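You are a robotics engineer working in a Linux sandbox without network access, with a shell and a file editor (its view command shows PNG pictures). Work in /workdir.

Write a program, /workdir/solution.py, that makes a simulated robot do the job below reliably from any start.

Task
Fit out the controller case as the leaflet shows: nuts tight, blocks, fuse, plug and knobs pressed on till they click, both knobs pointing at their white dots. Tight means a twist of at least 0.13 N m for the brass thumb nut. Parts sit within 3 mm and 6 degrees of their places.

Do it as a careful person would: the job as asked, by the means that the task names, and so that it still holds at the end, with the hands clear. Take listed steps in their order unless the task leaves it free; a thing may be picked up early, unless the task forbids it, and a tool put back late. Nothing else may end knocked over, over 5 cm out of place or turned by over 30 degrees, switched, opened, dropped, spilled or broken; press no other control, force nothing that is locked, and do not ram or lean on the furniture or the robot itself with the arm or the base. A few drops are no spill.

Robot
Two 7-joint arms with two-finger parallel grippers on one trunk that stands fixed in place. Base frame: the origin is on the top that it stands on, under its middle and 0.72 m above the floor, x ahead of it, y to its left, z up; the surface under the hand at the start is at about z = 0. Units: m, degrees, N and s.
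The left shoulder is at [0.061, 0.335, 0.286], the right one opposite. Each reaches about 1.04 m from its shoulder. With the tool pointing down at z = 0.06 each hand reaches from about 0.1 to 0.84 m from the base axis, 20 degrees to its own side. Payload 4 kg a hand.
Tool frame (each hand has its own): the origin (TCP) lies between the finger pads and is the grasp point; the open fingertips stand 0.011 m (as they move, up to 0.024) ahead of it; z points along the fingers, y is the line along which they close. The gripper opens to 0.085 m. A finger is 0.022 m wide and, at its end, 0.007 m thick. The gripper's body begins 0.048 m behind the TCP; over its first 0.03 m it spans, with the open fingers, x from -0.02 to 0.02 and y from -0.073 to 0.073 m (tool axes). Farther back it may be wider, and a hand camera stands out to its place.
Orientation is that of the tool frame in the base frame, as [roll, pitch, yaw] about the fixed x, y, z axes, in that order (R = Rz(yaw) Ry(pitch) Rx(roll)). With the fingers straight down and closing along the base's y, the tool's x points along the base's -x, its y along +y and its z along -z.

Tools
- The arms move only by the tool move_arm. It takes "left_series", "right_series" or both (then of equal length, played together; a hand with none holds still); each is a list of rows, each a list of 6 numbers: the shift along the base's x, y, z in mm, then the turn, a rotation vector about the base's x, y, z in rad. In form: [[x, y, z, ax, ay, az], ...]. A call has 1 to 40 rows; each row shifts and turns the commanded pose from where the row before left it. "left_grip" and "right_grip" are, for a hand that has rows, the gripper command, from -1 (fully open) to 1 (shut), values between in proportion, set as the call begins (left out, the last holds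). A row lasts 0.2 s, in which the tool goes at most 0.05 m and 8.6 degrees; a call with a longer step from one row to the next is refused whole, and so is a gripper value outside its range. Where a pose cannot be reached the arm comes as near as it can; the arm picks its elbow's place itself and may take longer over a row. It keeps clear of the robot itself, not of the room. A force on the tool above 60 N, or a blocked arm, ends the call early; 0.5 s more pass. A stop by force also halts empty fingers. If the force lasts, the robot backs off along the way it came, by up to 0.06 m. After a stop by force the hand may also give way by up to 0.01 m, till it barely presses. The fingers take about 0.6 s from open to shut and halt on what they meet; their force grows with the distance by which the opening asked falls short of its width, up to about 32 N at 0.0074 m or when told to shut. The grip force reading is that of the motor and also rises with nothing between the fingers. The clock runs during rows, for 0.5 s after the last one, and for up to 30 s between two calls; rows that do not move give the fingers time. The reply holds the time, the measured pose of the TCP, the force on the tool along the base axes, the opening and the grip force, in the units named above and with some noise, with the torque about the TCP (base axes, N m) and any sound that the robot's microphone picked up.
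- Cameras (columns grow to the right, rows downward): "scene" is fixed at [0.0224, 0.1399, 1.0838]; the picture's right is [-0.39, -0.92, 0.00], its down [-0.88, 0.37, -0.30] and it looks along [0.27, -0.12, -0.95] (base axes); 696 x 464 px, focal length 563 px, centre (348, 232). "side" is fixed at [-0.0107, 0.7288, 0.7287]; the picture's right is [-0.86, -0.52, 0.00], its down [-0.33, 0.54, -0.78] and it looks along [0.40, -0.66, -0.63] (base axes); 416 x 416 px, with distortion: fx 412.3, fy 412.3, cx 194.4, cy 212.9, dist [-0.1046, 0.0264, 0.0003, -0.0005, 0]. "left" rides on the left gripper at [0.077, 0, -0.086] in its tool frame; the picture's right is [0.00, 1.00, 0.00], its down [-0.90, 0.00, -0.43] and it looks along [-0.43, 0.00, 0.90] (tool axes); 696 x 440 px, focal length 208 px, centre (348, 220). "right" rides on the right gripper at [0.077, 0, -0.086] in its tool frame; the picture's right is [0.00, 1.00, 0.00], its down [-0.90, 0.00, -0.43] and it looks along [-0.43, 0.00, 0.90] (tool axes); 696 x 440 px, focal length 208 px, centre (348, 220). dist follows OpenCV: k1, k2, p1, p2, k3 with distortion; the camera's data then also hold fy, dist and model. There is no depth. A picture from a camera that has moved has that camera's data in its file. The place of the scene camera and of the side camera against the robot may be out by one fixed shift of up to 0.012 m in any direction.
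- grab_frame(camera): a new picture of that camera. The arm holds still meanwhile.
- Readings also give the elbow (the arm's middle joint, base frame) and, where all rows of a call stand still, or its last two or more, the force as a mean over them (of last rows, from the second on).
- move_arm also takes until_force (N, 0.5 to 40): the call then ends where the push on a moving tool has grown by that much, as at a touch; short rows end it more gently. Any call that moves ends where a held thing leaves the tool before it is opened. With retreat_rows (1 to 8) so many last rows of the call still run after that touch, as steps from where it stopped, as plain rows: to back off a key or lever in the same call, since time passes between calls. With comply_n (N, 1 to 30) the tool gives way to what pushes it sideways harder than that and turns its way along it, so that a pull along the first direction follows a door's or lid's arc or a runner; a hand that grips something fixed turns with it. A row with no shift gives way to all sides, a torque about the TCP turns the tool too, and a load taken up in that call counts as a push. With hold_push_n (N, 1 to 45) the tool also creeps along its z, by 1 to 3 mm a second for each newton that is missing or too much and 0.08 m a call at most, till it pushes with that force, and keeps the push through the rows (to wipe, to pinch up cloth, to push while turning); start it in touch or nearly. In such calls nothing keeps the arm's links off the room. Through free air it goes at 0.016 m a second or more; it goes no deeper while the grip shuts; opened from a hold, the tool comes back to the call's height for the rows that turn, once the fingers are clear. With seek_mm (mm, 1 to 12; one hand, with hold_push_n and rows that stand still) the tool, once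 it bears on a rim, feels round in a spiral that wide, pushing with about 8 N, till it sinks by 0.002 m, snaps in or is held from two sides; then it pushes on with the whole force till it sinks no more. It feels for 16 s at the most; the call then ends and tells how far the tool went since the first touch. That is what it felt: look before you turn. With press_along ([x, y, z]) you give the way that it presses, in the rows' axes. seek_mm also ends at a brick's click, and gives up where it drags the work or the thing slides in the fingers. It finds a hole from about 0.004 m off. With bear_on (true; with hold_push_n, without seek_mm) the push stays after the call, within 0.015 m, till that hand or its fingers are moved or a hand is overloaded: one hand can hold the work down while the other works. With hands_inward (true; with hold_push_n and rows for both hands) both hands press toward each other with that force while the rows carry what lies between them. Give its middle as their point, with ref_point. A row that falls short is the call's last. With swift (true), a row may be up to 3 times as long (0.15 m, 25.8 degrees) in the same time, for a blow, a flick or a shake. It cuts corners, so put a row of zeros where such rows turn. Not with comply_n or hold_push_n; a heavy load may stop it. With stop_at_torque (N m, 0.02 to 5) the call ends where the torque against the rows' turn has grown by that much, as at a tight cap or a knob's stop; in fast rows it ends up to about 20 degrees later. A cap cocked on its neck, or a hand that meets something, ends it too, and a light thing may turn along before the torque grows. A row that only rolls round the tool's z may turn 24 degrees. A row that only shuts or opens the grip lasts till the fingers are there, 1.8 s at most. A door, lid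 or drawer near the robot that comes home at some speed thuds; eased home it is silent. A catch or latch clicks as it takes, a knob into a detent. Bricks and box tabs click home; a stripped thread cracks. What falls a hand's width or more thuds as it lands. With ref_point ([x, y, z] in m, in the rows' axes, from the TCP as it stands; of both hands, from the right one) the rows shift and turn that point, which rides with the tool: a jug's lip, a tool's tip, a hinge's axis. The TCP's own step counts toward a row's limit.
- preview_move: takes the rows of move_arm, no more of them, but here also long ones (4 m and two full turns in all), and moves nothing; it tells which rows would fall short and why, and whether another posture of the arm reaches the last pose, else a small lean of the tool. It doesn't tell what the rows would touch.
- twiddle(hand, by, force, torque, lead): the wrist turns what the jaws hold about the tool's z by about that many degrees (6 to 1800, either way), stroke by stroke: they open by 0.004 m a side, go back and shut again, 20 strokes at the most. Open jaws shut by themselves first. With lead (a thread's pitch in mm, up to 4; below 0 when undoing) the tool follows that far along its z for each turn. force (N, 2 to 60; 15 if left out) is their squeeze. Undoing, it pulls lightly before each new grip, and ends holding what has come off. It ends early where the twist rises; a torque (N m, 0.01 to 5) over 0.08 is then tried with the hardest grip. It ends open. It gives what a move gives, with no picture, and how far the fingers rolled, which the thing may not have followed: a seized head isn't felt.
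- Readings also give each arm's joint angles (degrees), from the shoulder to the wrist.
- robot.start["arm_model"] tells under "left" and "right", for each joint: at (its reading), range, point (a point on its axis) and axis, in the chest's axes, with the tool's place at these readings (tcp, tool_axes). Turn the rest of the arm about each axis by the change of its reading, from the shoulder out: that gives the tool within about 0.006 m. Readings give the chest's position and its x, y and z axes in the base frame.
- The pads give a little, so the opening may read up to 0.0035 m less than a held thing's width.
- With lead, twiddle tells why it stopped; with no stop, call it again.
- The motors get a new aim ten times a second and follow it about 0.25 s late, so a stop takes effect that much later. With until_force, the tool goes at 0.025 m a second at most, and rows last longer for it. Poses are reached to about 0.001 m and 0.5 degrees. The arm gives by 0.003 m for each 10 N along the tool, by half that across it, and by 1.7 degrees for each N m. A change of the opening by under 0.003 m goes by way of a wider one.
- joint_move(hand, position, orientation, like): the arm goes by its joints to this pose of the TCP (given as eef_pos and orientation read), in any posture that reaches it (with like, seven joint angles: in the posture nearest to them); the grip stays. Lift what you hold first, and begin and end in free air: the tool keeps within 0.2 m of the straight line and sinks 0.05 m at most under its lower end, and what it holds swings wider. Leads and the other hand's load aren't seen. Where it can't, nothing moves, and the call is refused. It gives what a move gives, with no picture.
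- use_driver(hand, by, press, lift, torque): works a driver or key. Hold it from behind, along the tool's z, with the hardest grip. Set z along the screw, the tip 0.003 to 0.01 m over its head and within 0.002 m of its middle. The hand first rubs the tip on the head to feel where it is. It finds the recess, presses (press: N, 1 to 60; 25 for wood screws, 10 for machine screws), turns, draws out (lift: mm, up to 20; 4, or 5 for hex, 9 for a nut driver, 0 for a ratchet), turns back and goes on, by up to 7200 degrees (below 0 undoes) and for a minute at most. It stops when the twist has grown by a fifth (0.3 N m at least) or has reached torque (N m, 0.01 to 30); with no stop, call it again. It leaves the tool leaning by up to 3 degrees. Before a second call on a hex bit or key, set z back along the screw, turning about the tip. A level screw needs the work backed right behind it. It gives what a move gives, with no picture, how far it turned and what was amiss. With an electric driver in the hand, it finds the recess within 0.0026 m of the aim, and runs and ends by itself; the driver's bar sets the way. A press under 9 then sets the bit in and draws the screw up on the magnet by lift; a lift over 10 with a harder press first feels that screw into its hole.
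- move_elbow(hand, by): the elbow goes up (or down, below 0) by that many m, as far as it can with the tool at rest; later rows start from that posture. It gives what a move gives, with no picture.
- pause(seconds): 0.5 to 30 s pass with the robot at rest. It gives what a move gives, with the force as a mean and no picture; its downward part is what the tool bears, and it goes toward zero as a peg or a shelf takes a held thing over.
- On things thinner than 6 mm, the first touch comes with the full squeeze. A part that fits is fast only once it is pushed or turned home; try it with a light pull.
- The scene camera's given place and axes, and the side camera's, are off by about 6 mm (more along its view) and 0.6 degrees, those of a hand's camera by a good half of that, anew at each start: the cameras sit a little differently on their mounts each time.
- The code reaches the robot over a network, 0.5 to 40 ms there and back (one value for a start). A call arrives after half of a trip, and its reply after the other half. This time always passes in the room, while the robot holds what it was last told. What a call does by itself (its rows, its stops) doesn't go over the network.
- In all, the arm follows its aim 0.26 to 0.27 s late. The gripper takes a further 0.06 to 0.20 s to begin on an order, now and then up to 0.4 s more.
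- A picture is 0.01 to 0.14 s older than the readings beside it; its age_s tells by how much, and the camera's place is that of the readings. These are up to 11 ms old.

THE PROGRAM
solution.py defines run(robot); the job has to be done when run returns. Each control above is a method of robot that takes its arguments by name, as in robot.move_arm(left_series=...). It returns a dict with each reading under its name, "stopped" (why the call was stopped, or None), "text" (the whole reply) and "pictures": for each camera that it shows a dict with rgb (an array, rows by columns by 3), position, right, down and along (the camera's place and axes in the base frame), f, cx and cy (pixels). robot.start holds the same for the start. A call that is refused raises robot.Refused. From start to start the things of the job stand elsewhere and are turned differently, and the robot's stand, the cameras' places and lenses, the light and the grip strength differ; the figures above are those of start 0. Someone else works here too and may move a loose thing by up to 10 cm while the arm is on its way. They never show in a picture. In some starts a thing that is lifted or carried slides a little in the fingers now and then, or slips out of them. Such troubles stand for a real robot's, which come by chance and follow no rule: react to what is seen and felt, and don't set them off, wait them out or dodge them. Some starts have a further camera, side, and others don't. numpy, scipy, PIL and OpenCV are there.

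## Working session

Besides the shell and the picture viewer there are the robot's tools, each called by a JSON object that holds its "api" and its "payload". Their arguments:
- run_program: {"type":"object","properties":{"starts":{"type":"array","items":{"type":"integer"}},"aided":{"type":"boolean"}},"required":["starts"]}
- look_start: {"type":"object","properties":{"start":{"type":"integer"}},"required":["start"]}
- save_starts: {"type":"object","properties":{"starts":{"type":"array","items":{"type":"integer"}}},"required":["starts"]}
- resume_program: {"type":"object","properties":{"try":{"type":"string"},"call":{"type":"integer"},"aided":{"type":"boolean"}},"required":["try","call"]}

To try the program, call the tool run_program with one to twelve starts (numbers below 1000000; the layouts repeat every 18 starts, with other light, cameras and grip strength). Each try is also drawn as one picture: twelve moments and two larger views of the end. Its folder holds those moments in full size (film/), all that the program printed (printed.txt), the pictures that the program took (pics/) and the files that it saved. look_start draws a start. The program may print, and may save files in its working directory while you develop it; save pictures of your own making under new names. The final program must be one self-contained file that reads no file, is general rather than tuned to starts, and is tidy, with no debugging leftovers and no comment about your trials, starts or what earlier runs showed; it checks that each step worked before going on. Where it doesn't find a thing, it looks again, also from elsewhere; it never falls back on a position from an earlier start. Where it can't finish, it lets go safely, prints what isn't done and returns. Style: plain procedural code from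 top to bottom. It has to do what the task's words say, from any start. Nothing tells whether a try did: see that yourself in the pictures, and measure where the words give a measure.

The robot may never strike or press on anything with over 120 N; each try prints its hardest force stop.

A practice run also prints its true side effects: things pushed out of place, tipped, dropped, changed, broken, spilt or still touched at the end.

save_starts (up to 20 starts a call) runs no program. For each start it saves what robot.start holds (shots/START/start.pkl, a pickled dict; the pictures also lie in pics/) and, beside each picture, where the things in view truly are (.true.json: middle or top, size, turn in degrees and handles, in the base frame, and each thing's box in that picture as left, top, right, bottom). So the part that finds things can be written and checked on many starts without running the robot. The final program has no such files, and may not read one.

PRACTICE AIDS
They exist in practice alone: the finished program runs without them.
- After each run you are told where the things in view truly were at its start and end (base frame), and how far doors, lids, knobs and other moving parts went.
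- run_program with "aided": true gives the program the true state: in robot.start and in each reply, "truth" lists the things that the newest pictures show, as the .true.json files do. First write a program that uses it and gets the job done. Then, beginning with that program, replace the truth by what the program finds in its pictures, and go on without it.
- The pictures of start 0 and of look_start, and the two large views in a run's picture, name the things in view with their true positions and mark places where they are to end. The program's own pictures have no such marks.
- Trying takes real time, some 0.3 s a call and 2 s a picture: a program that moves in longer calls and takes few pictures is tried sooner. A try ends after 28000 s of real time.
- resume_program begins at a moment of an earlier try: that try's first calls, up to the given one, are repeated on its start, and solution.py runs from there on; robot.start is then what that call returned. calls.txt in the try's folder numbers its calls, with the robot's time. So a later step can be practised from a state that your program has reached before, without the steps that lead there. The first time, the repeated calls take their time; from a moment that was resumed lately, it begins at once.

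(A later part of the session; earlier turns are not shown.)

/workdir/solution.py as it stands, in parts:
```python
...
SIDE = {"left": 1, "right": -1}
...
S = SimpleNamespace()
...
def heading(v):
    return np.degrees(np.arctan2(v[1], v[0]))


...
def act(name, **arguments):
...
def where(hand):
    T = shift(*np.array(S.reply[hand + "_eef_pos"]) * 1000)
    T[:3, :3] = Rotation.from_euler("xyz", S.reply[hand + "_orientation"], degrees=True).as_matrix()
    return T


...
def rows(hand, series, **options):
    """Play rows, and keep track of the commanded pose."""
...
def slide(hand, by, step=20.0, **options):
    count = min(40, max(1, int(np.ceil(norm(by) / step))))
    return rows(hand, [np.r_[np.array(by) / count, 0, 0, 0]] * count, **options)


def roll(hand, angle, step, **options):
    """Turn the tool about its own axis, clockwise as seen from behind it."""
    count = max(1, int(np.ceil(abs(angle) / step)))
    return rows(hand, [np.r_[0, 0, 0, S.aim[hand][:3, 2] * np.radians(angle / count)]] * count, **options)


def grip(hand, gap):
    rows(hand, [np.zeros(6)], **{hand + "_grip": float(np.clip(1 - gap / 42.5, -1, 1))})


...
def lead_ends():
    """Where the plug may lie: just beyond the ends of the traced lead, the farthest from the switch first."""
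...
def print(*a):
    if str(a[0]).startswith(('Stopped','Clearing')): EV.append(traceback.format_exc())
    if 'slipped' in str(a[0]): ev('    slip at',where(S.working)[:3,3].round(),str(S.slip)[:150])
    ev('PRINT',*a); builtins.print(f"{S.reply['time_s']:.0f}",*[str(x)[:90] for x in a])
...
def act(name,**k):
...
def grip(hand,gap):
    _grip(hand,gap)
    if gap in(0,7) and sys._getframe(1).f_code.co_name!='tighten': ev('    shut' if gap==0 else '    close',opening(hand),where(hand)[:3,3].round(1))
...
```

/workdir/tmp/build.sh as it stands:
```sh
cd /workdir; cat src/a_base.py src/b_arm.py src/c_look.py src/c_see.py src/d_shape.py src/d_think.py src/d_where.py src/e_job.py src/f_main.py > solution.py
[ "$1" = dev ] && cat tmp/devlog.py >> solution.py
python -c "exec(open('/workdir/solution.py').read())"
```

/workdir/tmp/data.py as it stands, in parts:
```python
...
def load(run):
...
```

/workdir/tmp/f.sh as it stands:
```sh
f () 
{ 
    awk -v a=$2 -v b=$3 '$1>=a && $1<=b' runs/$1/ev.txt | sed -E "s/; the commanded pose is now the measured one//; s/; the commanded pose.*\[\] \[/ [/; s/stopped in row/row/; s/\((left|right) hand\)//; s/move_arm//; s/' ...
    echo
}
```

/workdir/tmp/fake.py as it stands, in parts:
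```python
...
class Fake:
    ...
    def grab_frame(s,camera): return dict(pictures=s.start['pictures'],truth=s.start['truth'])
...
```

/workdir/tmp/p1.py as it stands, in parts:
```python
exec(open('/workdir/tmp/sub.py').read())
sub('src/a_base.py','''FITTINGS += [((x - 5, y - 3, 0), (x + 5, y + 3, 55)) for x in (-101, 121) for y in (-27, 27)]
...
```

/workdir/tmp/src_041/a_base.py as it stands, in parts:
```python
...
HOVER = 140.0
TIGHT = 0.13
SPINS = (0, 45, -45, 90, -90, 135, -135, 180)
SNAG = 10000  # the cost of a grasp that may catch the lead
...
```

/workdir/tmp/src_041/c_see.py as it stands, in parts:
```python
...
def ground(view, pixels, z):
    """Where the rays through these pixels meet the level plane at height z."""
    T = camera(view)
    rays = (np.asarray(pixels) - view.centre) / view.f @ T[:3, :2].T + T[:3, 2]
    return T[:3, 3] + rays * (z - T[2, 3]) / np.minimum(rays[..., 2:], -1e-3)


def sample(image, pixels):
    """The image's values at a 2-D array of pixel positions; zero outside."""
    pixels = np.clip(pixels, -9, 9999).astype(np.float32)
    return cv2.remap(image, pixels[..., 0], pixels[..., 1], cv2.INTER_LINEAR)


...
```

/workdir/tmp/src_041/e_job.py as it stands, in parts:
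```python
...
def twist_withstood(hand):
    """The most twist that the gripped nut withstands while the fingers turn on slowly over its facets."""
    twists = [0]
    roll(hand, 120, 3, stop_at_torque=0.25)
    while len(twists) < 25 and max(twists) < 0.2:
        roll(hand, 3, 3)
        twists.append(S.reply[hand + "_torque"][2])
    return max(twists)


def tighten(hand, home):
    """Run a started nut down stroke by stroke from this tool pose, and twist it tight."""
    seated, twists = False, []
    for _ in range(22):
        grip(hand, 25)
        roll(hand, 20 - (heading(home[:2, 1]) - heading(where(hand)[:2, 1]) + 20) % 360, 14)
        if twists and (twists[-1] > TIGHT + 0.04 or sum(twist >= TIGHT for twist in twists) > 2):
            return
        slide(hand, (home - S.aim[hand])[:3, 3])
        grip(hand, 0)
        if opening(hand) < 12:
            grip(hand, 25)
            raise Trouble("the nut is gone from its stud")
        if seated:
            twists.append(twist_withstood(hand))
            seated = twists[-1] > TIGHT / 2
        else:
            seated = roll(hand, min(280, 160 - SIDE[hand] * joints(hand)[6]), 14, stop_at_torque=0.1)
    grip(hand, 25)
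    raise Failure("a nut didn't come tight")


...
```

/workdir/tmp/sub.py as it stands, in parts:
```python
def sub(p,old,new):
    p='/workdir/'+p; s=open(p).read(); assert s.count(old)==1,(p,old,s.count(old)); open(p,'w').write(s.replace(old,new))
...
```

```bash
cd /workdir; for r in runs/02[1-6]_*; do echo "## $r"; grep -h "twiddle" $r/solution.py | tail -2 | cut -c1-170; done 2>/dev/null | head -50; grep -h " twist " runs/03[3-9]_*/ev.txt runs/041*/ev.txt | awk '{k=int($4); s[k]+=$3; n[k]++} END{for(k in s) print k, n[k], s[k]/n[k]}' | sort -n; cat tmp/mkresume.py
```

```text
## runs/021_start0
        stopped = act("twiddle", hand=hand, by=1800, lead=0.8, torque=TIGHT)
    if st or heard or name=='twiddle' or 'hold_push_n' in k:
## runs/021_start1
        stopped = act("twiddle", hand=hand, by=1800, lead=0.8, torque=TIGHT)
    if st or heard or name=='twiddle' or 'hold_push_n' in k:
## runs/021_start10
        stopped = act("twiddle", hand=hand, by=1800, lead=0.8, torque=TIGHT)
    if st or heard or name=='twiddle' or 'hold_push_n' in k:
## runs/021_start14
        stopped = act("twiddle", hand=hand, by=1800, lead=0.8, torque=TIGHT)
    if st or heard or name=='twiddle' or 'hold_push_n' in k:
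## runs/021_start5
        stopped = act("twiddle", hand=hand, by=1800, lead=0.8, torque=TIGHT)
    if st or heard or name=='twiddle' or 'hold_push_n' in k:
## runs/021_start7
        stopped = act("twiddle", hand=hand, by=1800, lead=0.8, torque=TIGHT)
    if st or heard or name=='twiddle' or 'hold_push_n' in k:
## runs/022_start14
        act('twiddle',hand=h,by=1800 if k==0 else 300,lead=0.8,torque=0.18); S.aim[h]=where(h); st('tw'); print([l for l in S.reply['text'].splitlines() if 'roll' in l or
## runs/023_start14
        act('twiddle',hand=h,by=300,lead=0.8,torque=tq,force=f); st('tw %s %s'%(f,tq)); home()
## runs/024_start14
        act('twiddle',hand=h,by=150,lead=0.8,torque=tq,force=f); print(f,tq,S.reply['stopped'],S.reply['fingers rolled'],joints(h).round(),yaw()); back()
## runs/025_start14
## runs/026_start14
22 3 0.196667
23 6 0.16
24 27 0.180741
25 37 0.173784
26 16 0.175
27 6 0.208333
28 5 0.208
29 10 0.222
30 12 0.213333
31 6 0.206667
32 9 0.235556
33 2 0.195
34 7 0.207143
35 8 0.22125
36 9 0.245556
37 4 0.2575
38 3 0.253333
39 6 0.225
41 5 0.23
42 8 0.255
43 3 0.226667
44 12 0.234167
45 2 0.23
# usage: mkresume.py RUN TIME [EXTRA]  -> solution.py continuing with the step that begins at TIME; prints call number
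import sys,pickle,os,re,base64,zlib,numpy as np
run,t=sys.argv[1],float(sys.argv[2]); extra=sys.argv[3] if len(sys.argv)>3 else ''
L=pickle.load(open(f'/workdir/runs/{run}/log.pkl','rb'))
e=next(e for e in L[1:] if e['t']>t+1); prev=[e for e in L[1:] if e['t']<=t+1][-1]
st=dict(case=L[0]['case'],mount=L[0]['mount'],hands=L[0]['hands'],rest=L[0]['rest'],wood=L[0]['wood'],leaflet=L[0]['leaflet'],working=prev['cam'],lead=e['lead'],things=e['things'],fitted=e['fitted'])
os.system('sh /workdir/tmp/build.sh dev')
open('/workdir/solution.py','a').write(f'''
import base64,zlib
ST=pickle.loads(zlib.decompress(base64.b64decode({base64.b64encode(zlib.compress(pickle.dumps(st)))!r})))
def _run(robot):
    vars(S).update(ST,robot=robot,reply=robot.start,clicked=False,held=None,empty=[],hints={{}},clutter=np.zeros((1,2)))
    S.things=[SimpleNamespace(kind=k,T=T,quality=q) for k,T,q in ST['things']]; S.fitted=[SimpleNamespace(kind=k,T=T) for k,T in ST['fitted']]
    S.aim={{h:where(h) for h in SIDE}}; LOG[0].update(ST); S.troubles=0
    survey(BENCH,[])
    board=S.fitted[0].T@inv(shift(*SINK))
    {extra or "for kind,place in STEPS[len(S.fitted)-1:]: fit(kind,board@shift(*place))"}
    print('done')
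''')
for l in open(f'/workdir/runs/{run}/calls.txt'):
    m=re.match(r'\s*(\d+)\D.*?([\d.]+) s',l)
    if m and abs(float(m[2])-t)<2.5: print(l.strip()[:130])
```

```bash
cd /workdir && for r in 023 024 025 026; do echo "## $r"; cut -c1-210 runs/${r}_start14/printed.txt | head -34; done; tail -32 runs/026_start14/solution.py | cut -c1-200; source tmp/f.sh; f 041_start116 195 360 | cut -c1-150
```

```text
## 023
start 367 hand 15 Tz -0.02 None 917.0 [] [(-153.0, 0.041)]
roll 0.06 388 hand -19 Tz -0.1 anded pose is now the measured one None [] [(-154.0, 0.041)]
roll 0.06 393 hand 0 Tz -0.08 anded pose is now the measured one None [] [(-154.0, 0.041)]
roll 0.06 397 hand -1 Tz -0.06 anded pose is now the measured one None [] [(-154.0, 0.041)]
roll 0.08 402 hand -21 Tz -0.1 anded pose is now the measured one None [] [(-154.0, 0.041)]
roll 0.1 406 hand -1 Tz 0.01 anded pose is now the measured one None [] [(-154.0, 0.041)]
roll 0.13 412 hand -23 Tz -0.02 anded pose is now the measured one None [] [(-154.0, 0.041)]
roll 0.16 418 hand -24 Tz -0.03 anded pose is now the measured one None [] [(-154.0, 0.041)]
roll 0.2 427 hand -60 Tz 0.12 None None [] [(-156.0, 0.041)]
roll 0.25 436 hand -60 Tz 0.17 None None [] [(-156.0, 0.041)]
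roll 0.3 446 hand -60 Tz 0.11 None None [] [(-157.0, 0.041)]
tw 15 0.18 476 hand 56 Tz -0.03 None 300.0 [] [(-160.0, 0.041)]
tw 15 0.18 491 hand -2 Tz 0.21 the grip shut on nothing 0.0 [] [(132.0, 0.041)]
tw 40 0.18 504 hand -1 Tz -0.01 wrist rose to the torque asked for 1.0 [] [(133.0, 0.041)]
tw 40 0.25 518 hand -1 Tz 0.03 wrist rose to the torque asked for 1.0 [] [(133.0, 0.041)]
tw 60 0.35 544 hand -61 Tz -0.02 wrist rose to the torque asked for 58.0 [] [(133.0, 0.041)]
undo 0.06 549 hand 1 Tz -0.04 anded pose is now the measured one None [] [(133.0, 0.041)]
undo 0.1 558 hand 0 Tz -0.15 anded pose is now the measured one None [] [(133.0, 0.041)]
undo 0.13 564 hand 24 Tz -0.08 None None [] [(133.0, 0.041)]
undo 0.16 571 hand 5 Tz 0.0 anded pose is now the measured one None [] [(133.0, 0.041)]
undo 0.2 576 hand 24 Tz -0.05 None None [] [(133.0, 0.041)]
undo 0.25 582 hand 24 Tz 0.0 None None [] [(133.0, 0.041)]
## 024
[ 43.9  29.2  -3.2 101.3   1.8  49.8  42.2]
62.5 4 [(0.13, True, 19, -0.09), (0.16, True, 22, -0.04), (0.19, True, 24, 0.0), (0.22, False, 48, 0.01)] [-155.0]
62.5 1.5 [(0.13, True, 1, 0.02), (0.16, True, 24, -0.01), (0.19, False, 48, 0.01)] [-157.0]
62.5 12 [(0.13, True, 1, -0.06), (0.16, True, 25, -0.02), (0.19, True, 28, 0.01), (0.22, False, 48, -0.01)] [-158.0]
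60 4 [(0.13, True, 0, -0.03), (0.16, True, 26, -0.06), (0.19, False, 48, 0.04)] [-159.0]
66 4 [(0.13, True, 0, -0.03), (0.16, True, 1, 0.01), (0.19, True, 29, 0.03), (0.22, False, 48, 0.08)] [-161.0]
[0.14, 0.14, 0.05, 0.1, 0.0, 0.04, 0.01, 0.07, 0.04, 0.12, 0.13, 0.03, 0.11, 0.08, 0.09, 0.04, 0.05, 0.03, 0.04, 0.11, 0.15, 0.11, 0.06, 0.13] [17.5, 18.0, 18.0, 18.0, 18.0, 18.0, 17.8, 17.8, 17.2, 17.6, 17.6, 
15 0.18 None 150.0 [ 14.  50. -53. 105.  51.  52. 149.] [-164.0]
40 0.18 the grip shut on nothing 0.0 [ 46.  37.  -4. 107.  -0.  38.  42.] [-169.0]
40 0.25 the twist at the wrist rose to the torque asked for 57.0 [ 37.  37. -21. 110.  19.  35.  79.] [-169.0]
60 0.35 the twist at the wrist rose to the torque asked for 48.0 [ 42.  35. -12. 112.  11.  33.  57.] [-169.0]
undo [(0.1, True, -29, [-169.0]), (0.13, True, -1, [-168.0]), (0.16, True, -1, [-168.0]), (0.19, False, -32, [-168.0]), (0.22, False, -32, [-167.0]), (0.3, False, -31, [-166.0])]
## 025
227 [365.2  10.5  62.2] [365.   10.2  61.6] [ 11.  54. -59. 105.  56.  56. 105.] 0.04 None [-4.0, -0.1, -3.4] -34
239 [364.7   9.8  63.2] [365.    9.8  62.8] [  6.  63. -73. 104.  67.  69. 141.] -0.02 None [-0.7, 1.2, 0.1] 27
251 [364.6   9.6  63.4] [365.    9.7  63.4] [  6.  66. -76. 105.  69.  72. 149.] 0.0 None [-2.8, 1.2, -0.3] 92
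263 [364.6   9.7  63.3] [365.1   9.7  63.1] [  5.  69. -80. 104.  72.  76. 148.] 0.03 None [-2.9, 2.4, -0.2] 152
279 172.0 0.05 None -149
296 167.0 0.01 None -91
305 -41.0 -0.03 stopped in row 6 (left hand): the torque -119
[(0.05, -121), 0.0, 0.07, (-0.02, -128), 0.02, 0.06, (0.08, -136), 0.12, 0.09, (0.08, -142), 0.11, 0.09, (0.15, -148), 0.15, 0.11, (0.07, -151), 0.12, -0.01, (0.06, -151), -0.05, 0.01, (0.1, -151), 0.1, 0.1, (0
[0.01, 0.0, 0.01, 0.02, -0.01, 0.0, -0.02, -0.02]
22 0.08 -155 [-3.0, 2.4, 2.2]
22 0.14 -156 [-0.3, 1.7, 2.4]
2 0.11 -158 [2.1, 4.0, -0.4]
2 0.01 -159 [-2.9, 2.0, -0.4]
## 026
100 22 [[-70, 55], [45, -28], [-57, 37], [45, -37]] 9
130 22 [[-72, 84], [71, -41], [-62, 47], [67, -50]] 11
130 14 [[-35, 108], [29, -91], [-32, 93], [30, -93]] 15
130 8 [[-35, 108], [29, -91], [-31, 94], [30, -94]] 23
150 14 [[-41, 126], [34, -105], [-34, 109], [35, -108]] 17
150 8 [[-41, 125], [32, -105], [-35, 109], [34, -108]] 26
    """The arm folded up beside its base, as far outward as there is room."""
    boxes = obstacles(hand)
    postures = [np.array([-outward, 5, 0, 112, 0, 63, 0]) for outward in (60, 45, 30, 15, 0)]
    return next((q for q in postures if clearance(hand, q, gripper(85), boxes) > 10), joints(hand))


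def park(hand):
    rise(hand)
    q = np.r_[S.rest[hand][:6], np.clip(joints(hand)[6], -160, 160)]
    if clearance(hand, q, gripper(85), obstacles(hand)) < 5:
        q = S.rest[hand]
    if np.abs(q - joints(hand)).max() > 3:
        travel(hand, links(hand, q)[2])


def take_turn(hand):
    """Let this arm work, with the other one out of its way."""
    if S.working != hand:
        park("left" if hand == "right" else "right")
        S.working = hand

def roll(hand, angle, step, **options):
    count = int(np.ceil(abs(angle) / step))
    return rows(hand, [np.r_[0, 0, 0, S.aim[hand][:3, 2] * np.radians(angle / count)]] * count, **options)
def run(robot):
    vars(S).update(robot=robot, reply=robot.start, clicked=False, working='right', held=None)
    S.aim = {hand: where(hand) for hand in SIDE}; h='right'
    for lim,rate in ((100,22),(130,22),(130,14),(130,8),(150,14),(150,8)):
        q=solve(h,flat(365,10,90,140)@DOWN); q[6]=0; swing(h,q); o=[]; t=S.reply['time_s']
        for k in range(4):
            roll(h,(lim if k%2 else -lim)+joints(h)[6],rate); o.append(joints(h)[[2,6]].round().astype(int).tolist())
        print(lim,rate,o,round(S.reply['time_s']-t))
273 {stop_at_torque: 0.1} -> row 16 : the torque grew by the amount [] [265.8, 10.2, 63.1] F [-0.2, -0.9, -0.6] gap 17.3
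311 twist 0.15 23.8 [28.0, 40.0, -42.0, 117.0, 43.0, 39.0, 53.0]
349 twist 0.18 23.8 [28.0, 40.0, -43.0, 117.0, 43.0, 40.0, 53.0]
360 height_seen #31 0.1 nut[266, 10, 44] y90 t0 q1.34 (err [0.5, -0.2, 2.8] 0 tilt 0) off [0.5, -0.4, 2.3]
360 == fit nut
```

```bash
cd /workdir && sed -n 140,162p runs/041_start116/calls.txt | tr '\n' ';'; sed -n 1,200p runs/025_start14/solution.py | tail -5 >/dev/null; tail -28 runs/025_start14/solution.py | cut -c1-220; python - <<'EOF'
import pickle
L=pickle.load(open('/workdir/runs/041_start116/log.pkl','rb'))
print([(round(e['t']),e['tag'],e['cam']) for e in L[1:] if 150<e['t']<362])
EOF
```

```text
140 234.1 s move_arm;141 234.9 s move_arm;142 235.8 s move_arm;143 240.0 s move_arm;144 241.1 s move_arm;145 245.3 s move_arm;146 246.1 s move_arm;147 247.0 s move_arm;148 251.2 s move_arm;149 252.1 s move_arm;150 256.3 s move_arm;151 257.0 s move_arm;152 258.0 s move_arm;153 262.1 s move_arm;154 263.3 s move_arm;155 267.5 s move_arm;156 268.2 s move_arm;157 269.4 s move_arm;158 273.3 s move_arm;159 274.4 s move_arm;160 278.0 s move_arm;161 278.8 s move_arm;162 279.7 s move_arm;    if S.working != hand:
        park("left" if hand == "right" else "right")
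        S.working = hand

def roll(hand, angle, step, **options):
    count = int(np.ceil(abs(angle) / step))
    return rows(hand, [np.r_[0, 0, 0, S.aim[hand][:3, 2] * np.radians(angle / count)]] * count, **options)
def run(robot):
    vars(S).update(robot=robot, reply=robot.start, clicked=False, working='left', held=None)
    S.aim = {hand: where(hand) for hand in SIDE}; h='left'
    def yaw():
        t=robot.grab_frame(camera=h)['truth']; t=t['things'] if isinstance(t,dict) else t
        return [int(x['yaw']) for x in t if 'nut' in x['name'] and x['centre'][2]>0.03][0]
    def tz(): return S.reply[h+'_torque'][2]
    def again():
        grip(h,25); roll(h,-150-joints(h)[6],22); slide(h,np.array([365.3,10,63])-S.aim[h][:3,3]); grip(h,0)
    for k in range(4):
        again(); a=where(h)[:3,3]; st=roll(h,300,22,stop_at_torque=0.1); print(round(S.reply['time_s']),a.round(1),where(h)[:3,3].round(1),joints(h).round(),tz(),st and st[:40],S.reply[h+'_ft_force'],yaw())
    for k in range(3):
        again(); st=roll(h,300,8,stop_at_torque=0.05); print(round(S.reply['time_s']),joints(h).round()[6],tz(),st and st[:40],yaw())
        if st: break
    o=[]
    for i in range(36):
        roll(h,3,3); o.append((tz(),yaw()) if i%3==0 else tz())
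    print(o); grip(h,25); print([(act('pause',seconds=.5),tz())[1] for _ in range(8)])
    for rate in (22,22,2,2):
        again(); roll(h,300 if rate>5 else 80,rate); print(rate,tz(),yaw(),S.reply[h+'_ft_force'])
    grip(h,25)
[(155, 'confirm', 'left'), (172, 'check_hold', 'left'), (357, 'check_seat', 'left'), (360, 'check_seat', 'left')]
```

```bash
cd /workdir && sh tmp/build.sh && cat >> solution.py <<'EOF'


def run(robot):
    vars(S).update(robot=robot, reply=robot.start, clicked=False, working='left', held=None)
    S.aim = {hand: where(hand) for hand in SIDE}; h='left'; home=where(h)
    def yaw():
        t=robot.grab_frame(camera=h)['truth']; t=t['things'] if isinstance(t,dict) else t
        return [round(x['yaw']) for x in t if 'nut' in x['name'] and x['centre'][2]>0.03][0]
    def tz(): return S.reply[h+'_torque'][2]
    def mean(n): return round(float(np.mean([(rows(h,[np.zeros(6)]),tz())[1] for _ in range(n)])),3)
    def again():
        grip(h,25); roll(h, 20 - (heading(home[:2, 1]) - heading(where(h)[:2, 1]) + 20) % 360, 14); slide(h,(home-S.aim[h])[:3,3]); grip(h,0)
    roll(h,150,14); o=[]
    for i in range(22):
        a=[(roll(h,1,1),tz())[1] for _ in range(4)]; o.append((yaw(),round(float(np.mean(a)),3)))
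    print('ramp',o)
    for k in range(5):
        again(); roll(h,120,3,stop_at_torque=0.25); a=[(roll(h,3,3),tz())[1] for _ in range(24)]
        print(k,yaw(),S.reply[h+'_grip_force'],[int(round(100*x)) for x in a])
    again(); a=[(roll(h,1,1),tz())[1] for _ in range(64)]; print('slow',yaw(),np.round(100*np.array(a)).astype(int).tolist())
    again(); act('twiddle',hand=h,by=150,lead=0.8,torque=0.3,force=60); S.aim[h]=where(h); print('twiddle',S.reply['stopped'],yaw())
EOF
```

```text
(no output)
```

{"api": "resume_program", "payload": {"try": "041_start116", "call": 157, "aided": true}}

```text
start 116: the program ran to its end; ended at 597 s after 336 calls; force stops 0; side effects: none; picture: runs/042_start116/film.png
truly, at the start (base frame, m): circuit board middle [0.291, -0.234, 0.018], turned -141.0 degrees; brass thumb nut middle [0.076, 0.187, 0.008], turned 179.0 degrees; brass thumb nut middle [0.388, 0.255, 0.008], turned -34.0 degrees; brass thumb nut middle [0.422, 0.184, 0.008], turned 94.0 degrees; four-way terminal block middle [0.079, 0.105, 0.011], turned 135.0 degrees; three-way terminal block middle [0.343, 0.212, 0.011], turned -105.0 degrees; four-way terminal block middle [0.297, 0.22, 0.011], turned -174.0 degrees; pointer knob middle [0.356, 0.144, 0.01], turned 175.0 degrees; pointer knob middle [0.452, 0.308, 0.01], turned -159.0 degrees; cube fuse middle [0.149, -0.403, 0.011], turned 177.0 degrees; switch plug middle [0.016, 0.111, 0.012], turned -159.0 degrees; controller leaflet middle [0.575, -0.006, 0.133], turned -92.0 degrees; folded orange t-shirt middle [0.298, 0.548, 0.029], turned -89.0 degrees; folded orange t-shirt middle [0.305, 0.551, 0.009], turned -91.0 degrees; orange switch lead middle [0.12,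 0.122, 0.043]
truly, at the end (base frame, m): circuit board middle [0.305, 0.01, 0.049], turned -90.0 degrees; brass thumb nut middle [0.076, 0.187, 0.008], turned 179.0 degrees; brass thumb nut middle [0.388, 0.255, 0.008], turned -34.0 degrees; brass thumb nut middle [0.265, 0.01, 0.041], turned 142.0 degrees; four-way terminal block middle [0.079, 0.105, 0.011], turned 135.0 degrees; three-way terminal block middle [0.343, 0.212, 0.011], turned -105.0 degrees; four-way terminal block middle [0.297, 0.22, 0.011], turned -174.0 degrees; pointer knob middle [0.356, 0.144, 0.01], turned 175.0 degrees; pointer knob middle [0.452, 0.308, 0.01], turned -159.0 degrees; cube fuse middle [0.149, -0.403, 0.011], turned 177.0 degrees; switch plug middle [0.016, 0.111, 0.012], turned -159.0 degrees; orange switch lead middle [0.12, 0.122, 0.043]; controller leaflet middle [0.575, -0.006, 0.133], turned -92.0 degrees
ramp [(-144, 0.007), (-148, 0.007), (-152, -0.003), (-156, 0.0), (-160, 0.005), (-164, 0.015), (-168, 0.015), (-171, 0.04), (-175, 0.017), (-179, 0.045), (178, 0.04), (178, 0.055), (178, 0.042), (178, 0.048), (176, 0.043), (173, 0.053), (171, 0.09), (168, 0.077), (165, 0.115), (164, 0.113), (163, 0.095), (162, 0.1)]
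0 156 23.9 [10, 8, -3, 3, 8, 6, 12, 10, 17, 12, 11, 6, 4, 2, 4, 7, 17, 18, 10, 10, 7, 8, 4, 1]
1 152 24.3 [10, 10, 5, 2, 6, 1, 11, 12, 10, 12, 10, 5, 11, 8, 1, 0, 10, 7, 12, 14, 7, 4, 8, 5]
2 149 24.4 [10, 5, 13, 9, 0, 3, 2, 5, 9, 19, 18, 14, 8, 7, 9, -8, -5, 9, 11, 12, 13, 16, 9, 9]
3 146 23.5 [16, 10, 10, 6, 8, 0, 3, -5, 7, 13, 13, 9, 7, 12, 5, 9, 7, -5, 6, 10, 10, 17, 12, 11]
4 144 23.7 [15, 12, 11, 7, 13, 7, 2, 0, 0, 8, 11, 15, 12, 12, 3, 6, 5, 5, 2, 11, 17, 16, 18, 11]
slow 142 [6, 7, 8, 15, 14, 12, 14, 15, 12, 16, 10, 16, 8, 12, 10, 9, 13, 2, 8, 6, 3, 5, 5, 3, 7, 4, 3, 6, 3, 6, 2, 10, 11, 9, 6, 14, 13, 15, 17, 16, 17, 10, 15, 13, 5, 10, 5, 7, 2, 7, 8, 0, 3, 6, -1, -1, 5, 2, 1, 6, 3, 4, 9, 11]
twiddle None 142
```

```bash
cd /workdir && python - <<'EOF'
exec(open('/workdir/tmp/sub.py').read())
sub('src/e_job.py','''    """Run a started nut down stroke by stroke from this tool pose, and twist it tight."""
    seated, twists = False, []
    for _ in range(22):
''','''    """Run a started nut down stroke by stroke from this tool pose, and twist it tight.

    The twist reads with some noise, and a weak grip slips just above TIGHT, so several strokes have to agree.
    """
    seated, twists = False, []
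    for _ in range(28):
''')
sub('src/e_job.py','''        if twists and (twists[-1] > TIGHT + 0.04 or sum(twist >= TIGHT for twist in twists) > 2):
''','''        if sum(twist >= AMPLE for twist in twists) >= 2 or sum(twist >= TIGHT for twist in twists) >= 5:
''')
sub('src/e_job.py','max(twists) < 0.2:','max(twists) < AMPLE:')
sub('src/a_base.py','TIGHT = 0.13\n','TIGHT, AMPLE = 0.13, 0.2  # twists in N m\n')
EOF
sh tmp/build.sh && awk 'length>120' solution.py | wc -l && wc -l solution.py && python -m pyflakes solution.py 2>&1 | head; grep -n "open(\|pickle\|truth\|# " solution.py | grep -v -- "------" ; cat src/c_see.py; sed -n 1,94p src/d_shape.py
```

```text
0
1735 solution.py
python3.13: No module named pyflakes
18:# The case: origin on the bench under its middle, x away from the cable glands.
32:# The board: origin in the middle of its upper face, x away from the green headers.
41:# Loose parts: origin in the middle; wire openings, pointer and lead face -x.
47:# The leaflet's steps after the board: part and the place of its middle on the board.
55:TIGHT, AMPLE = 0.13, 0.2  # twists in N m
57:SNAG = 10000  # the cost of a grasp that may catch the lead
686:# Hues against the bench's wood, as log(red / green) and log(yellow / blue).


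# ---------------------------------------------------------------- pictures

def view_of(picture, hand=None):
    """A picture with its camera. A hand's camera is placed by the tool's reading, and its fingers are masked."""
    given = shift(*np.array(picture["position"]) * 1000)
    given[:3, :3] = np.transpose([picture["right"], picture["down"], picture["along"]])
    rgb = picture["rgb"][:360 if hand else None].astype(np.float32)
    view = SimpleNamespace(rgb=rgb, given=given, hand=hand, f=picture["f"], free=np.ones(rgb.shape[:2], np.float32),
                           centre=np.float32([picture["cx"], picture["cy"]]) - 0.5, hues={}, key=None)
    if hand:
        view.given = where(hand) @ shift(*LENS) @ turn("y", -25.5) @ turn("z", 90)
        balls = gripper(opening(hand))
        for side in (-1, 1):
            finger = balls[(balls[:, 3] == 0) & (balls[:, 1] * side >= 0), :3]
            for piece in (finger[finger[:, 2] > -25], finger[finger[:, 2] < -10]):
                hull = cv2.convexHull(project(view, apply(where(hand), piece)).astype(np.int32))
                cv2.fillConvexPoly(view.free, hull, 0)
        view.free = cv2.erode(view.free, np.ones((7, 7)))
    return view


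def camera(view):
    return view.given @ S.mount[view.hand]


def project(view, points):
    T = camera(view)
    p = (points - T[:3, 3]) @ T[:3, :3]
    return p[..., :2] / np.maximum(p[..., 2:], 1e-3) * view.f + view.centre


def ground(view, pixels, z):
    """Where the rays through these pixels meet the level plane at height z."""
    T = camera(view)
    rays = (np.asarray(pixels) - view.centre) / view.f @ T[:3, :2].T + T[:3, 2]
    return T[:3, 3] + rays * (z - T[2, 3]) / np.minimum(rays[..., 2:], -1e-3)


def sample(image, pixels):
    """The image's values at a 2-D array of pixel positions; zero outside."""
    pixels = np.clip(pixels, -9, 9999).astype(np.float32)
    return cv2.remap(image, pixels[..., 0], pixels[..., 1], cv2.INTER_LINEAR)


def plane(T, half_x, half_y, step):
    """A raster of points in the x-y plane of a frame, x along its columns."""
    x, y = np.meshgrid(np.arange(-half_x, half_x + step / 2, step), np.arange(-half_y, half_y + step / 2, step))
    return apply(T, np.stack([x, y, 0 * x], -1))


def sweep(feature, points, step, pattern, half, yaws):
    """The best score and flat pose of a pattern(x, y) on a feature map over a raster of points."""
    best = (-np.inf, None)
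    for yaw in yaws:
        local = plane(turn("z", -yaw), half, half, step)
        template = pattern(local[..., 0], local[..., 1]).astype(np.float32)
        _, score, _, (i, j) = cv2.minMaxLoc(cv2.matchTemplate(feature, template, cv2.TM_CCORR))
        if score > best[0]:
            x, y, z = points[j + len(local) // 2, i + len(local) // 2]
            best = (score, flat(x, y, yaw, z))
    return best



# ---------------------------------------------------------------- the case

def rim_pattern(x, y):
    d = np.abs(np.maximum(np.abs(x) - 136.5, np.abs(y) - 87))
    line, beside = d < 3.5, (d > 7) & (d < 16)
    return line / line.sum() - beside / beside.sum()


def guess_case(views):
    """The pose, up to half a turn, of the likeliest rim, a bright line in the blue channel; or None."""
    points, guesses = plane(shift(450, 0, RIM), 600, 900, 3), []
    for view in views:
        pixels = project(view, points)
        blue = np.log(sample(view.rgb[..., 2], pixels) + 20)
        ridge = np.clip(cv2.morphologyEx(blue, cv2.MORPH_TOPHAT, np.ones((5, 5))), 0, 0.25)
        ridge *= cv2.erode(sample(view.free, pixels), np.ones((5, 5)))
        guesses.append(sweep(ridge, points, 3, rim_pattern, 183, np.arange(-90, 90, 2)))
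    score, T = max(guesses, key=lambda guess: guess[0])
    return at_height(T, 0) if score > 0.05 else None


def hole_in(view, T, reach):
    """The pixel of a lid screw hole near the origin of T, or None."""
    step, size = 0.4, 5.2
    pixels = project(view, plane(T, size + reach, size + reach, step))
    n = len(pixels) // 2
    if sample(view.free, pixels)[n - 6:n + 7, n - 6:n + 7].min() < 1:
        return None
    template = blur((norm(plane(np.eye(4), size, size, step), axis=2) >= 2.6).astype(np.float32), 1.5)
    match = cv2.matchTemplate(sample(view.rgb.sum(2), pixels), template, cv2.TM_CCOEFF_NORMED)
    _, score, _, (i, j) = cv2.minMaxLoc(match)
    if score < 0.65 or min(i, j) == 0 or max(i, j) == len(match) - 1:
        return None
    fine = [(c - a) / (2 * (2 * b - a - c) + 1e-9) for a, b, c in (match[j, i - 1:i + 2], match[j - 1:j + 2, i])]
    return project(view, apply(T, np.r_[(np.array([i, j]) + fine) * step - reach, 0]))


def calibrate(views, case):
    """Fit the cameras' true seats on the hands, and the case's pose, to the four lid screw holes."""
    x = np.r_[case[:2, 3], heading(case[:2, 0]), np.zeros(12)]

    def residuals(x):
        S.mount["left"], S.mount["right"] = nudge(x[3:].reshape(2, 6))
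        return np.concatenate([project(view, apply(flat(*x[:3]), hole)) - pixel for view, hole, pixel in seen]
                              + [x[3:] / np.tile(np.repeat((27, 2.7), 3), 2)])

    S.mount.update(left=np.eye(4), right=np.eye(4))
    for reach, scale in ((20, 3), (14, 2), (6, 0.5), (2, 0.2)):
        seen = [(view, hole, hole_in(view, flat(*x[:3]) @ shift(*hole), reach))
                for view in views for hole in CASE_HOLES]
        seen = [sighting for sighting in seen if sighting[2] is not None]
        x = least_squares(residuals, x, loss="soft_l1", f_scale=scale).x
    counts = np.array([[sum(view.hand == hand and s * view.given[:3, 0] @ case[:3, 0] > 0 for view, _, _ in seen)
                        for s in (-1, 1)] for hand in S.hands])
    enough = counts.sum(1).min() > 7 and counts.min(1).max() > 3
    return flat(*x[:3]) if enough and np.median(np.abs(residuals(x))) < 0.4 else None


# ---------------------------------------------------------------- shapes

def edges(corners, left, right, sharp=1, tone=0, step=2.5):
    """Samples along a line of corners: place, run, normals of the faces on either side, and looks.

    A line that isn't sharp shows only on the outline; tone is 1 where its left is the brighter side.
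    """
    samples = []
    for a, b in zip(corners, corners[1:]):
        a, run, count = np.array(a), np.subtract(b, a), int(np.ceil(norm(np.subtract(b, a)) / step))
        outward = np.cross(run / norm(run), left) if right is None else right
        samples += [np.r_[a + run * (i + 0.5) / count, run / count, left, outward, sharp, tone, 1]
                    for i in range(count)]
    return np.array(samples)


def ring(corners):
    return np.vstack([corners, corners[:1]])


def oblong(x, y):
    return np.array([[x, -y, 0], [x, y, 0], [-x, y, 0], [-x, -y, 0]]) / 2


def prism(corners, low, high, ribs=1.0, step=2.5):
    """The edges of an upright prism; ribs tells how much those between its sides show."""
    sides = np.cross(np.diff(ring(corners), axis=0), (0, 0, 1))
    sides /= norm(sides, axis=1, keepdims=True)
    return np.vstack([edges(ring(corners + (0, 0, high)), (0, 0, 1), None, step=step),
                      edges(ring(corners + (0, 0, low))[::-1], (0, 0, -1), None, step=step)]
                     + [edges([p + (0, 0, low), p + (0, 0, high)], sides[i - 1], sides[i], ribs, 0, step)
                        for i, p in enumerate(corners)])


def mark(corners, T, tone, step=2.5, weight=1.0):
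    """The border of a brighter (tone 1) or darker (tone -1) patch in the x-y plane of T."""
    return edges(apply(T, ring(corners)), T[:3, 2], T[:3, 2], weight, tone, step)


def band(corners, z, tone):
    """The line round a prism above which it is brighter."""
    normals = np.cross(np.diff(ring(corners), axis=0), (0, 0, 1))
    return np.vstack([edges(ring(corners)[i:i + 2] + (0, 0, z), n / norm(n), n / norm(n), 1, tone)
                      for i, n in enumerate(normals)])


def underside(z):
    return shift(z=z) @ turn("x", 180)


def block_shape(ways):
    length = 9.2 * ways + 1
    pieces = [prism(oblong(15, length), -10.5, 10.5), mark(oblong(8.4, length - 5), underside(-10.5), -1)]
    for y in 9.2 * (np.arange(ways) - (ways - 1) / 2):
        pieces.append(mark(circle(2.7, 8), shift(0, y, 10.5), 1))
        pieces += [mark(oblong(5, 5), shift(7.5 * s, y, 4) @ turn("y", 90 * s), -1) for s in (-1, 1)]
    return pieces


def nut_shape():
    collar = prism(circle(5.9, 12), -7.5, -3.5, 0)
    collar[:, 14] = 0.35
    return [prism(circle(8.8, 20), -3.2, 7.5, 0.4, 3), collar[collar[:, 2] < -4],
            mark(circle(2.6, 8), shift(z=7.5), -1, weight=2.5), mark(circle(2.6, 8), underside(-7.5), -1, weight=2.5)]


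def knob_shape():
    rim = ring(circle(5.3, 16, 9.5) * (-1, -1, 1))[1:-1]
    return [prism(circle(7.1, 16), -9.5, 9.5, 0, 3), band(circle(7.1, 16), 8, 1),
            edges(rim, (0, 0, 1), (0, 0, 1), 1, -1), mark(circle(3, 8), underside(-9.5), -1),
            edges([(-5.5, -0.9, 9.5), (0, -0.9, 9.5), (0, 0.9, 9.5), (-5.5, 0.9, 9.5)], (0, 0, 1), (0, 0, 1), 1, 1, 1)]


def board_shape():
    pieces = [edges(ring(oblong(203, 155)), (0, 0, 1), (0, 0, -1), step=8)]
    pieces += [mark(circle(7, 12), shift(*p), 1, 4) for p in RINGS]
    pieces += [mark(circle(2.85, 8), shift(*p), 1) for p in DOTS]
    pieces += [mark(oblong(7, 22.6 if y == 0 else 32), shift(-81, y, 7.7), 1, 4) for y in (-52, 0, 52)]
    pieces += [mark(circle(8, 12), shift(x, y, 33), 1, 4) for x, y in ((14, 39), (8, 60))]
    return [piece - np.r_[SINK, np.zeros(12)] for piece in pieces]


SHAPE = {kind: np.vstack(pieces).astype(np.float32) for kind, pieces in {
    "block4": block_shape(4), "block3": block_shape(3), "nut": nut_shape(), "knob": knob_shape(),
    "fuse": [prism(oblong(13, 16), -11, 11), band(oblong(13, 16), 8, 1), mark(oblong(1.8, 9), shift(z=11), -1),
             mark(oblong(7, 10), underside(-11), -1)],
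    "plug": [prism(oblong(13, 21), -9, 9), mark(oblong(7, 15), underside(-9), -1)],
    "board": board_shape(), "stud bar": [mark(oblong(30, 139), shift(-30, 0, 31), 0, 5)],
    "leaflet": [edges(apply(turn("y", -63) @ shift(148.5), ring(oblong(297, 420))), turn("y", -63)[:3, 2],
                      -turn("y", -63)[:3, 2], step=12)]}.items()}
```

```bash
cd /workdir && python - <<'EOF'
import re,glob,ast,collections
for f in glob.glob('src/*.py'):
    s=open(f).read(); t=re.sub(r'\n{4,}','\n\n\n',s).rstrip('\n')+'\n'
    if t!=s: open(f,'w').write(t); print('tidied',f)
EOF
sh tmp/build.sh && python - <<'EOF'
import ast,collections,re
s=open('/workdir/solution.py').read(); t=ast.parse(s)
print('blank runs',len(re.findall(r'\n{4,}',s)))
use=collections.Counter(n.id for n in ast.walk(t) if isinstance(n,ast.Name) and isinstance(n.ctx,ast.Load))
top=[n.name for n in t.body if isinstance(n,(ast.FunctionDef,ast.ClassDef))]+[x.id for n in t.body if isinstance(n,ast.Assign) for a in n.targets for x in ast.walk(a) if isinstance(x,ast.Name)]+[a.asname or a.name for n in t.body if isinstance(n,(ast.Import,ast.ImportFrom)) for a in n.names]
print('unused',[n for n in top if not use[n]],'dups',[k for k,v in collections.Counter(top).items() if v>1])
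for f in t.body:
    if isinstance(f,ast.FunctionDef):
        st={n.id for n in ast.walk(f) if isinstance(n,ast.Name) and isinstance(n.ctx,ast.Store)}|{a.arg for a in f.args.args}; ld={n.id for n in ast.walk(f) if isinstance(n,ast.Name) and isinstance(n.ctx,ast.Load)}
        if st-ld-{'_'}: print(f.name,st-ld-{'_'})
EOF
cp -r src tmp/src_043; md5sum solution.py
```

```text
tidied src/c_see.py
blank runs 0
unused ['ground'] dups []
a50820c47119047d5cb6ff8cbf0b60f2  solution.py
```

```bash
cd /workdir && python - <<'EOF'
exec(open('/workdir/tmp/sub.py').read())
s=open('src/c_see.py').read(); a=s.index('def ground('); b=s.index('def sample(')
open('src/c_see.py','w').write(s[:a]+s[b:])
EOF
sh tmp/build.sh; grep -c "ground(" solution.py; rm -rf tmp/src_043; cp -r src tmp/src_043; md5sum solution.py
```

```text
0
7fb520ced11b71e9612b47c974eacad0  solution.py
```

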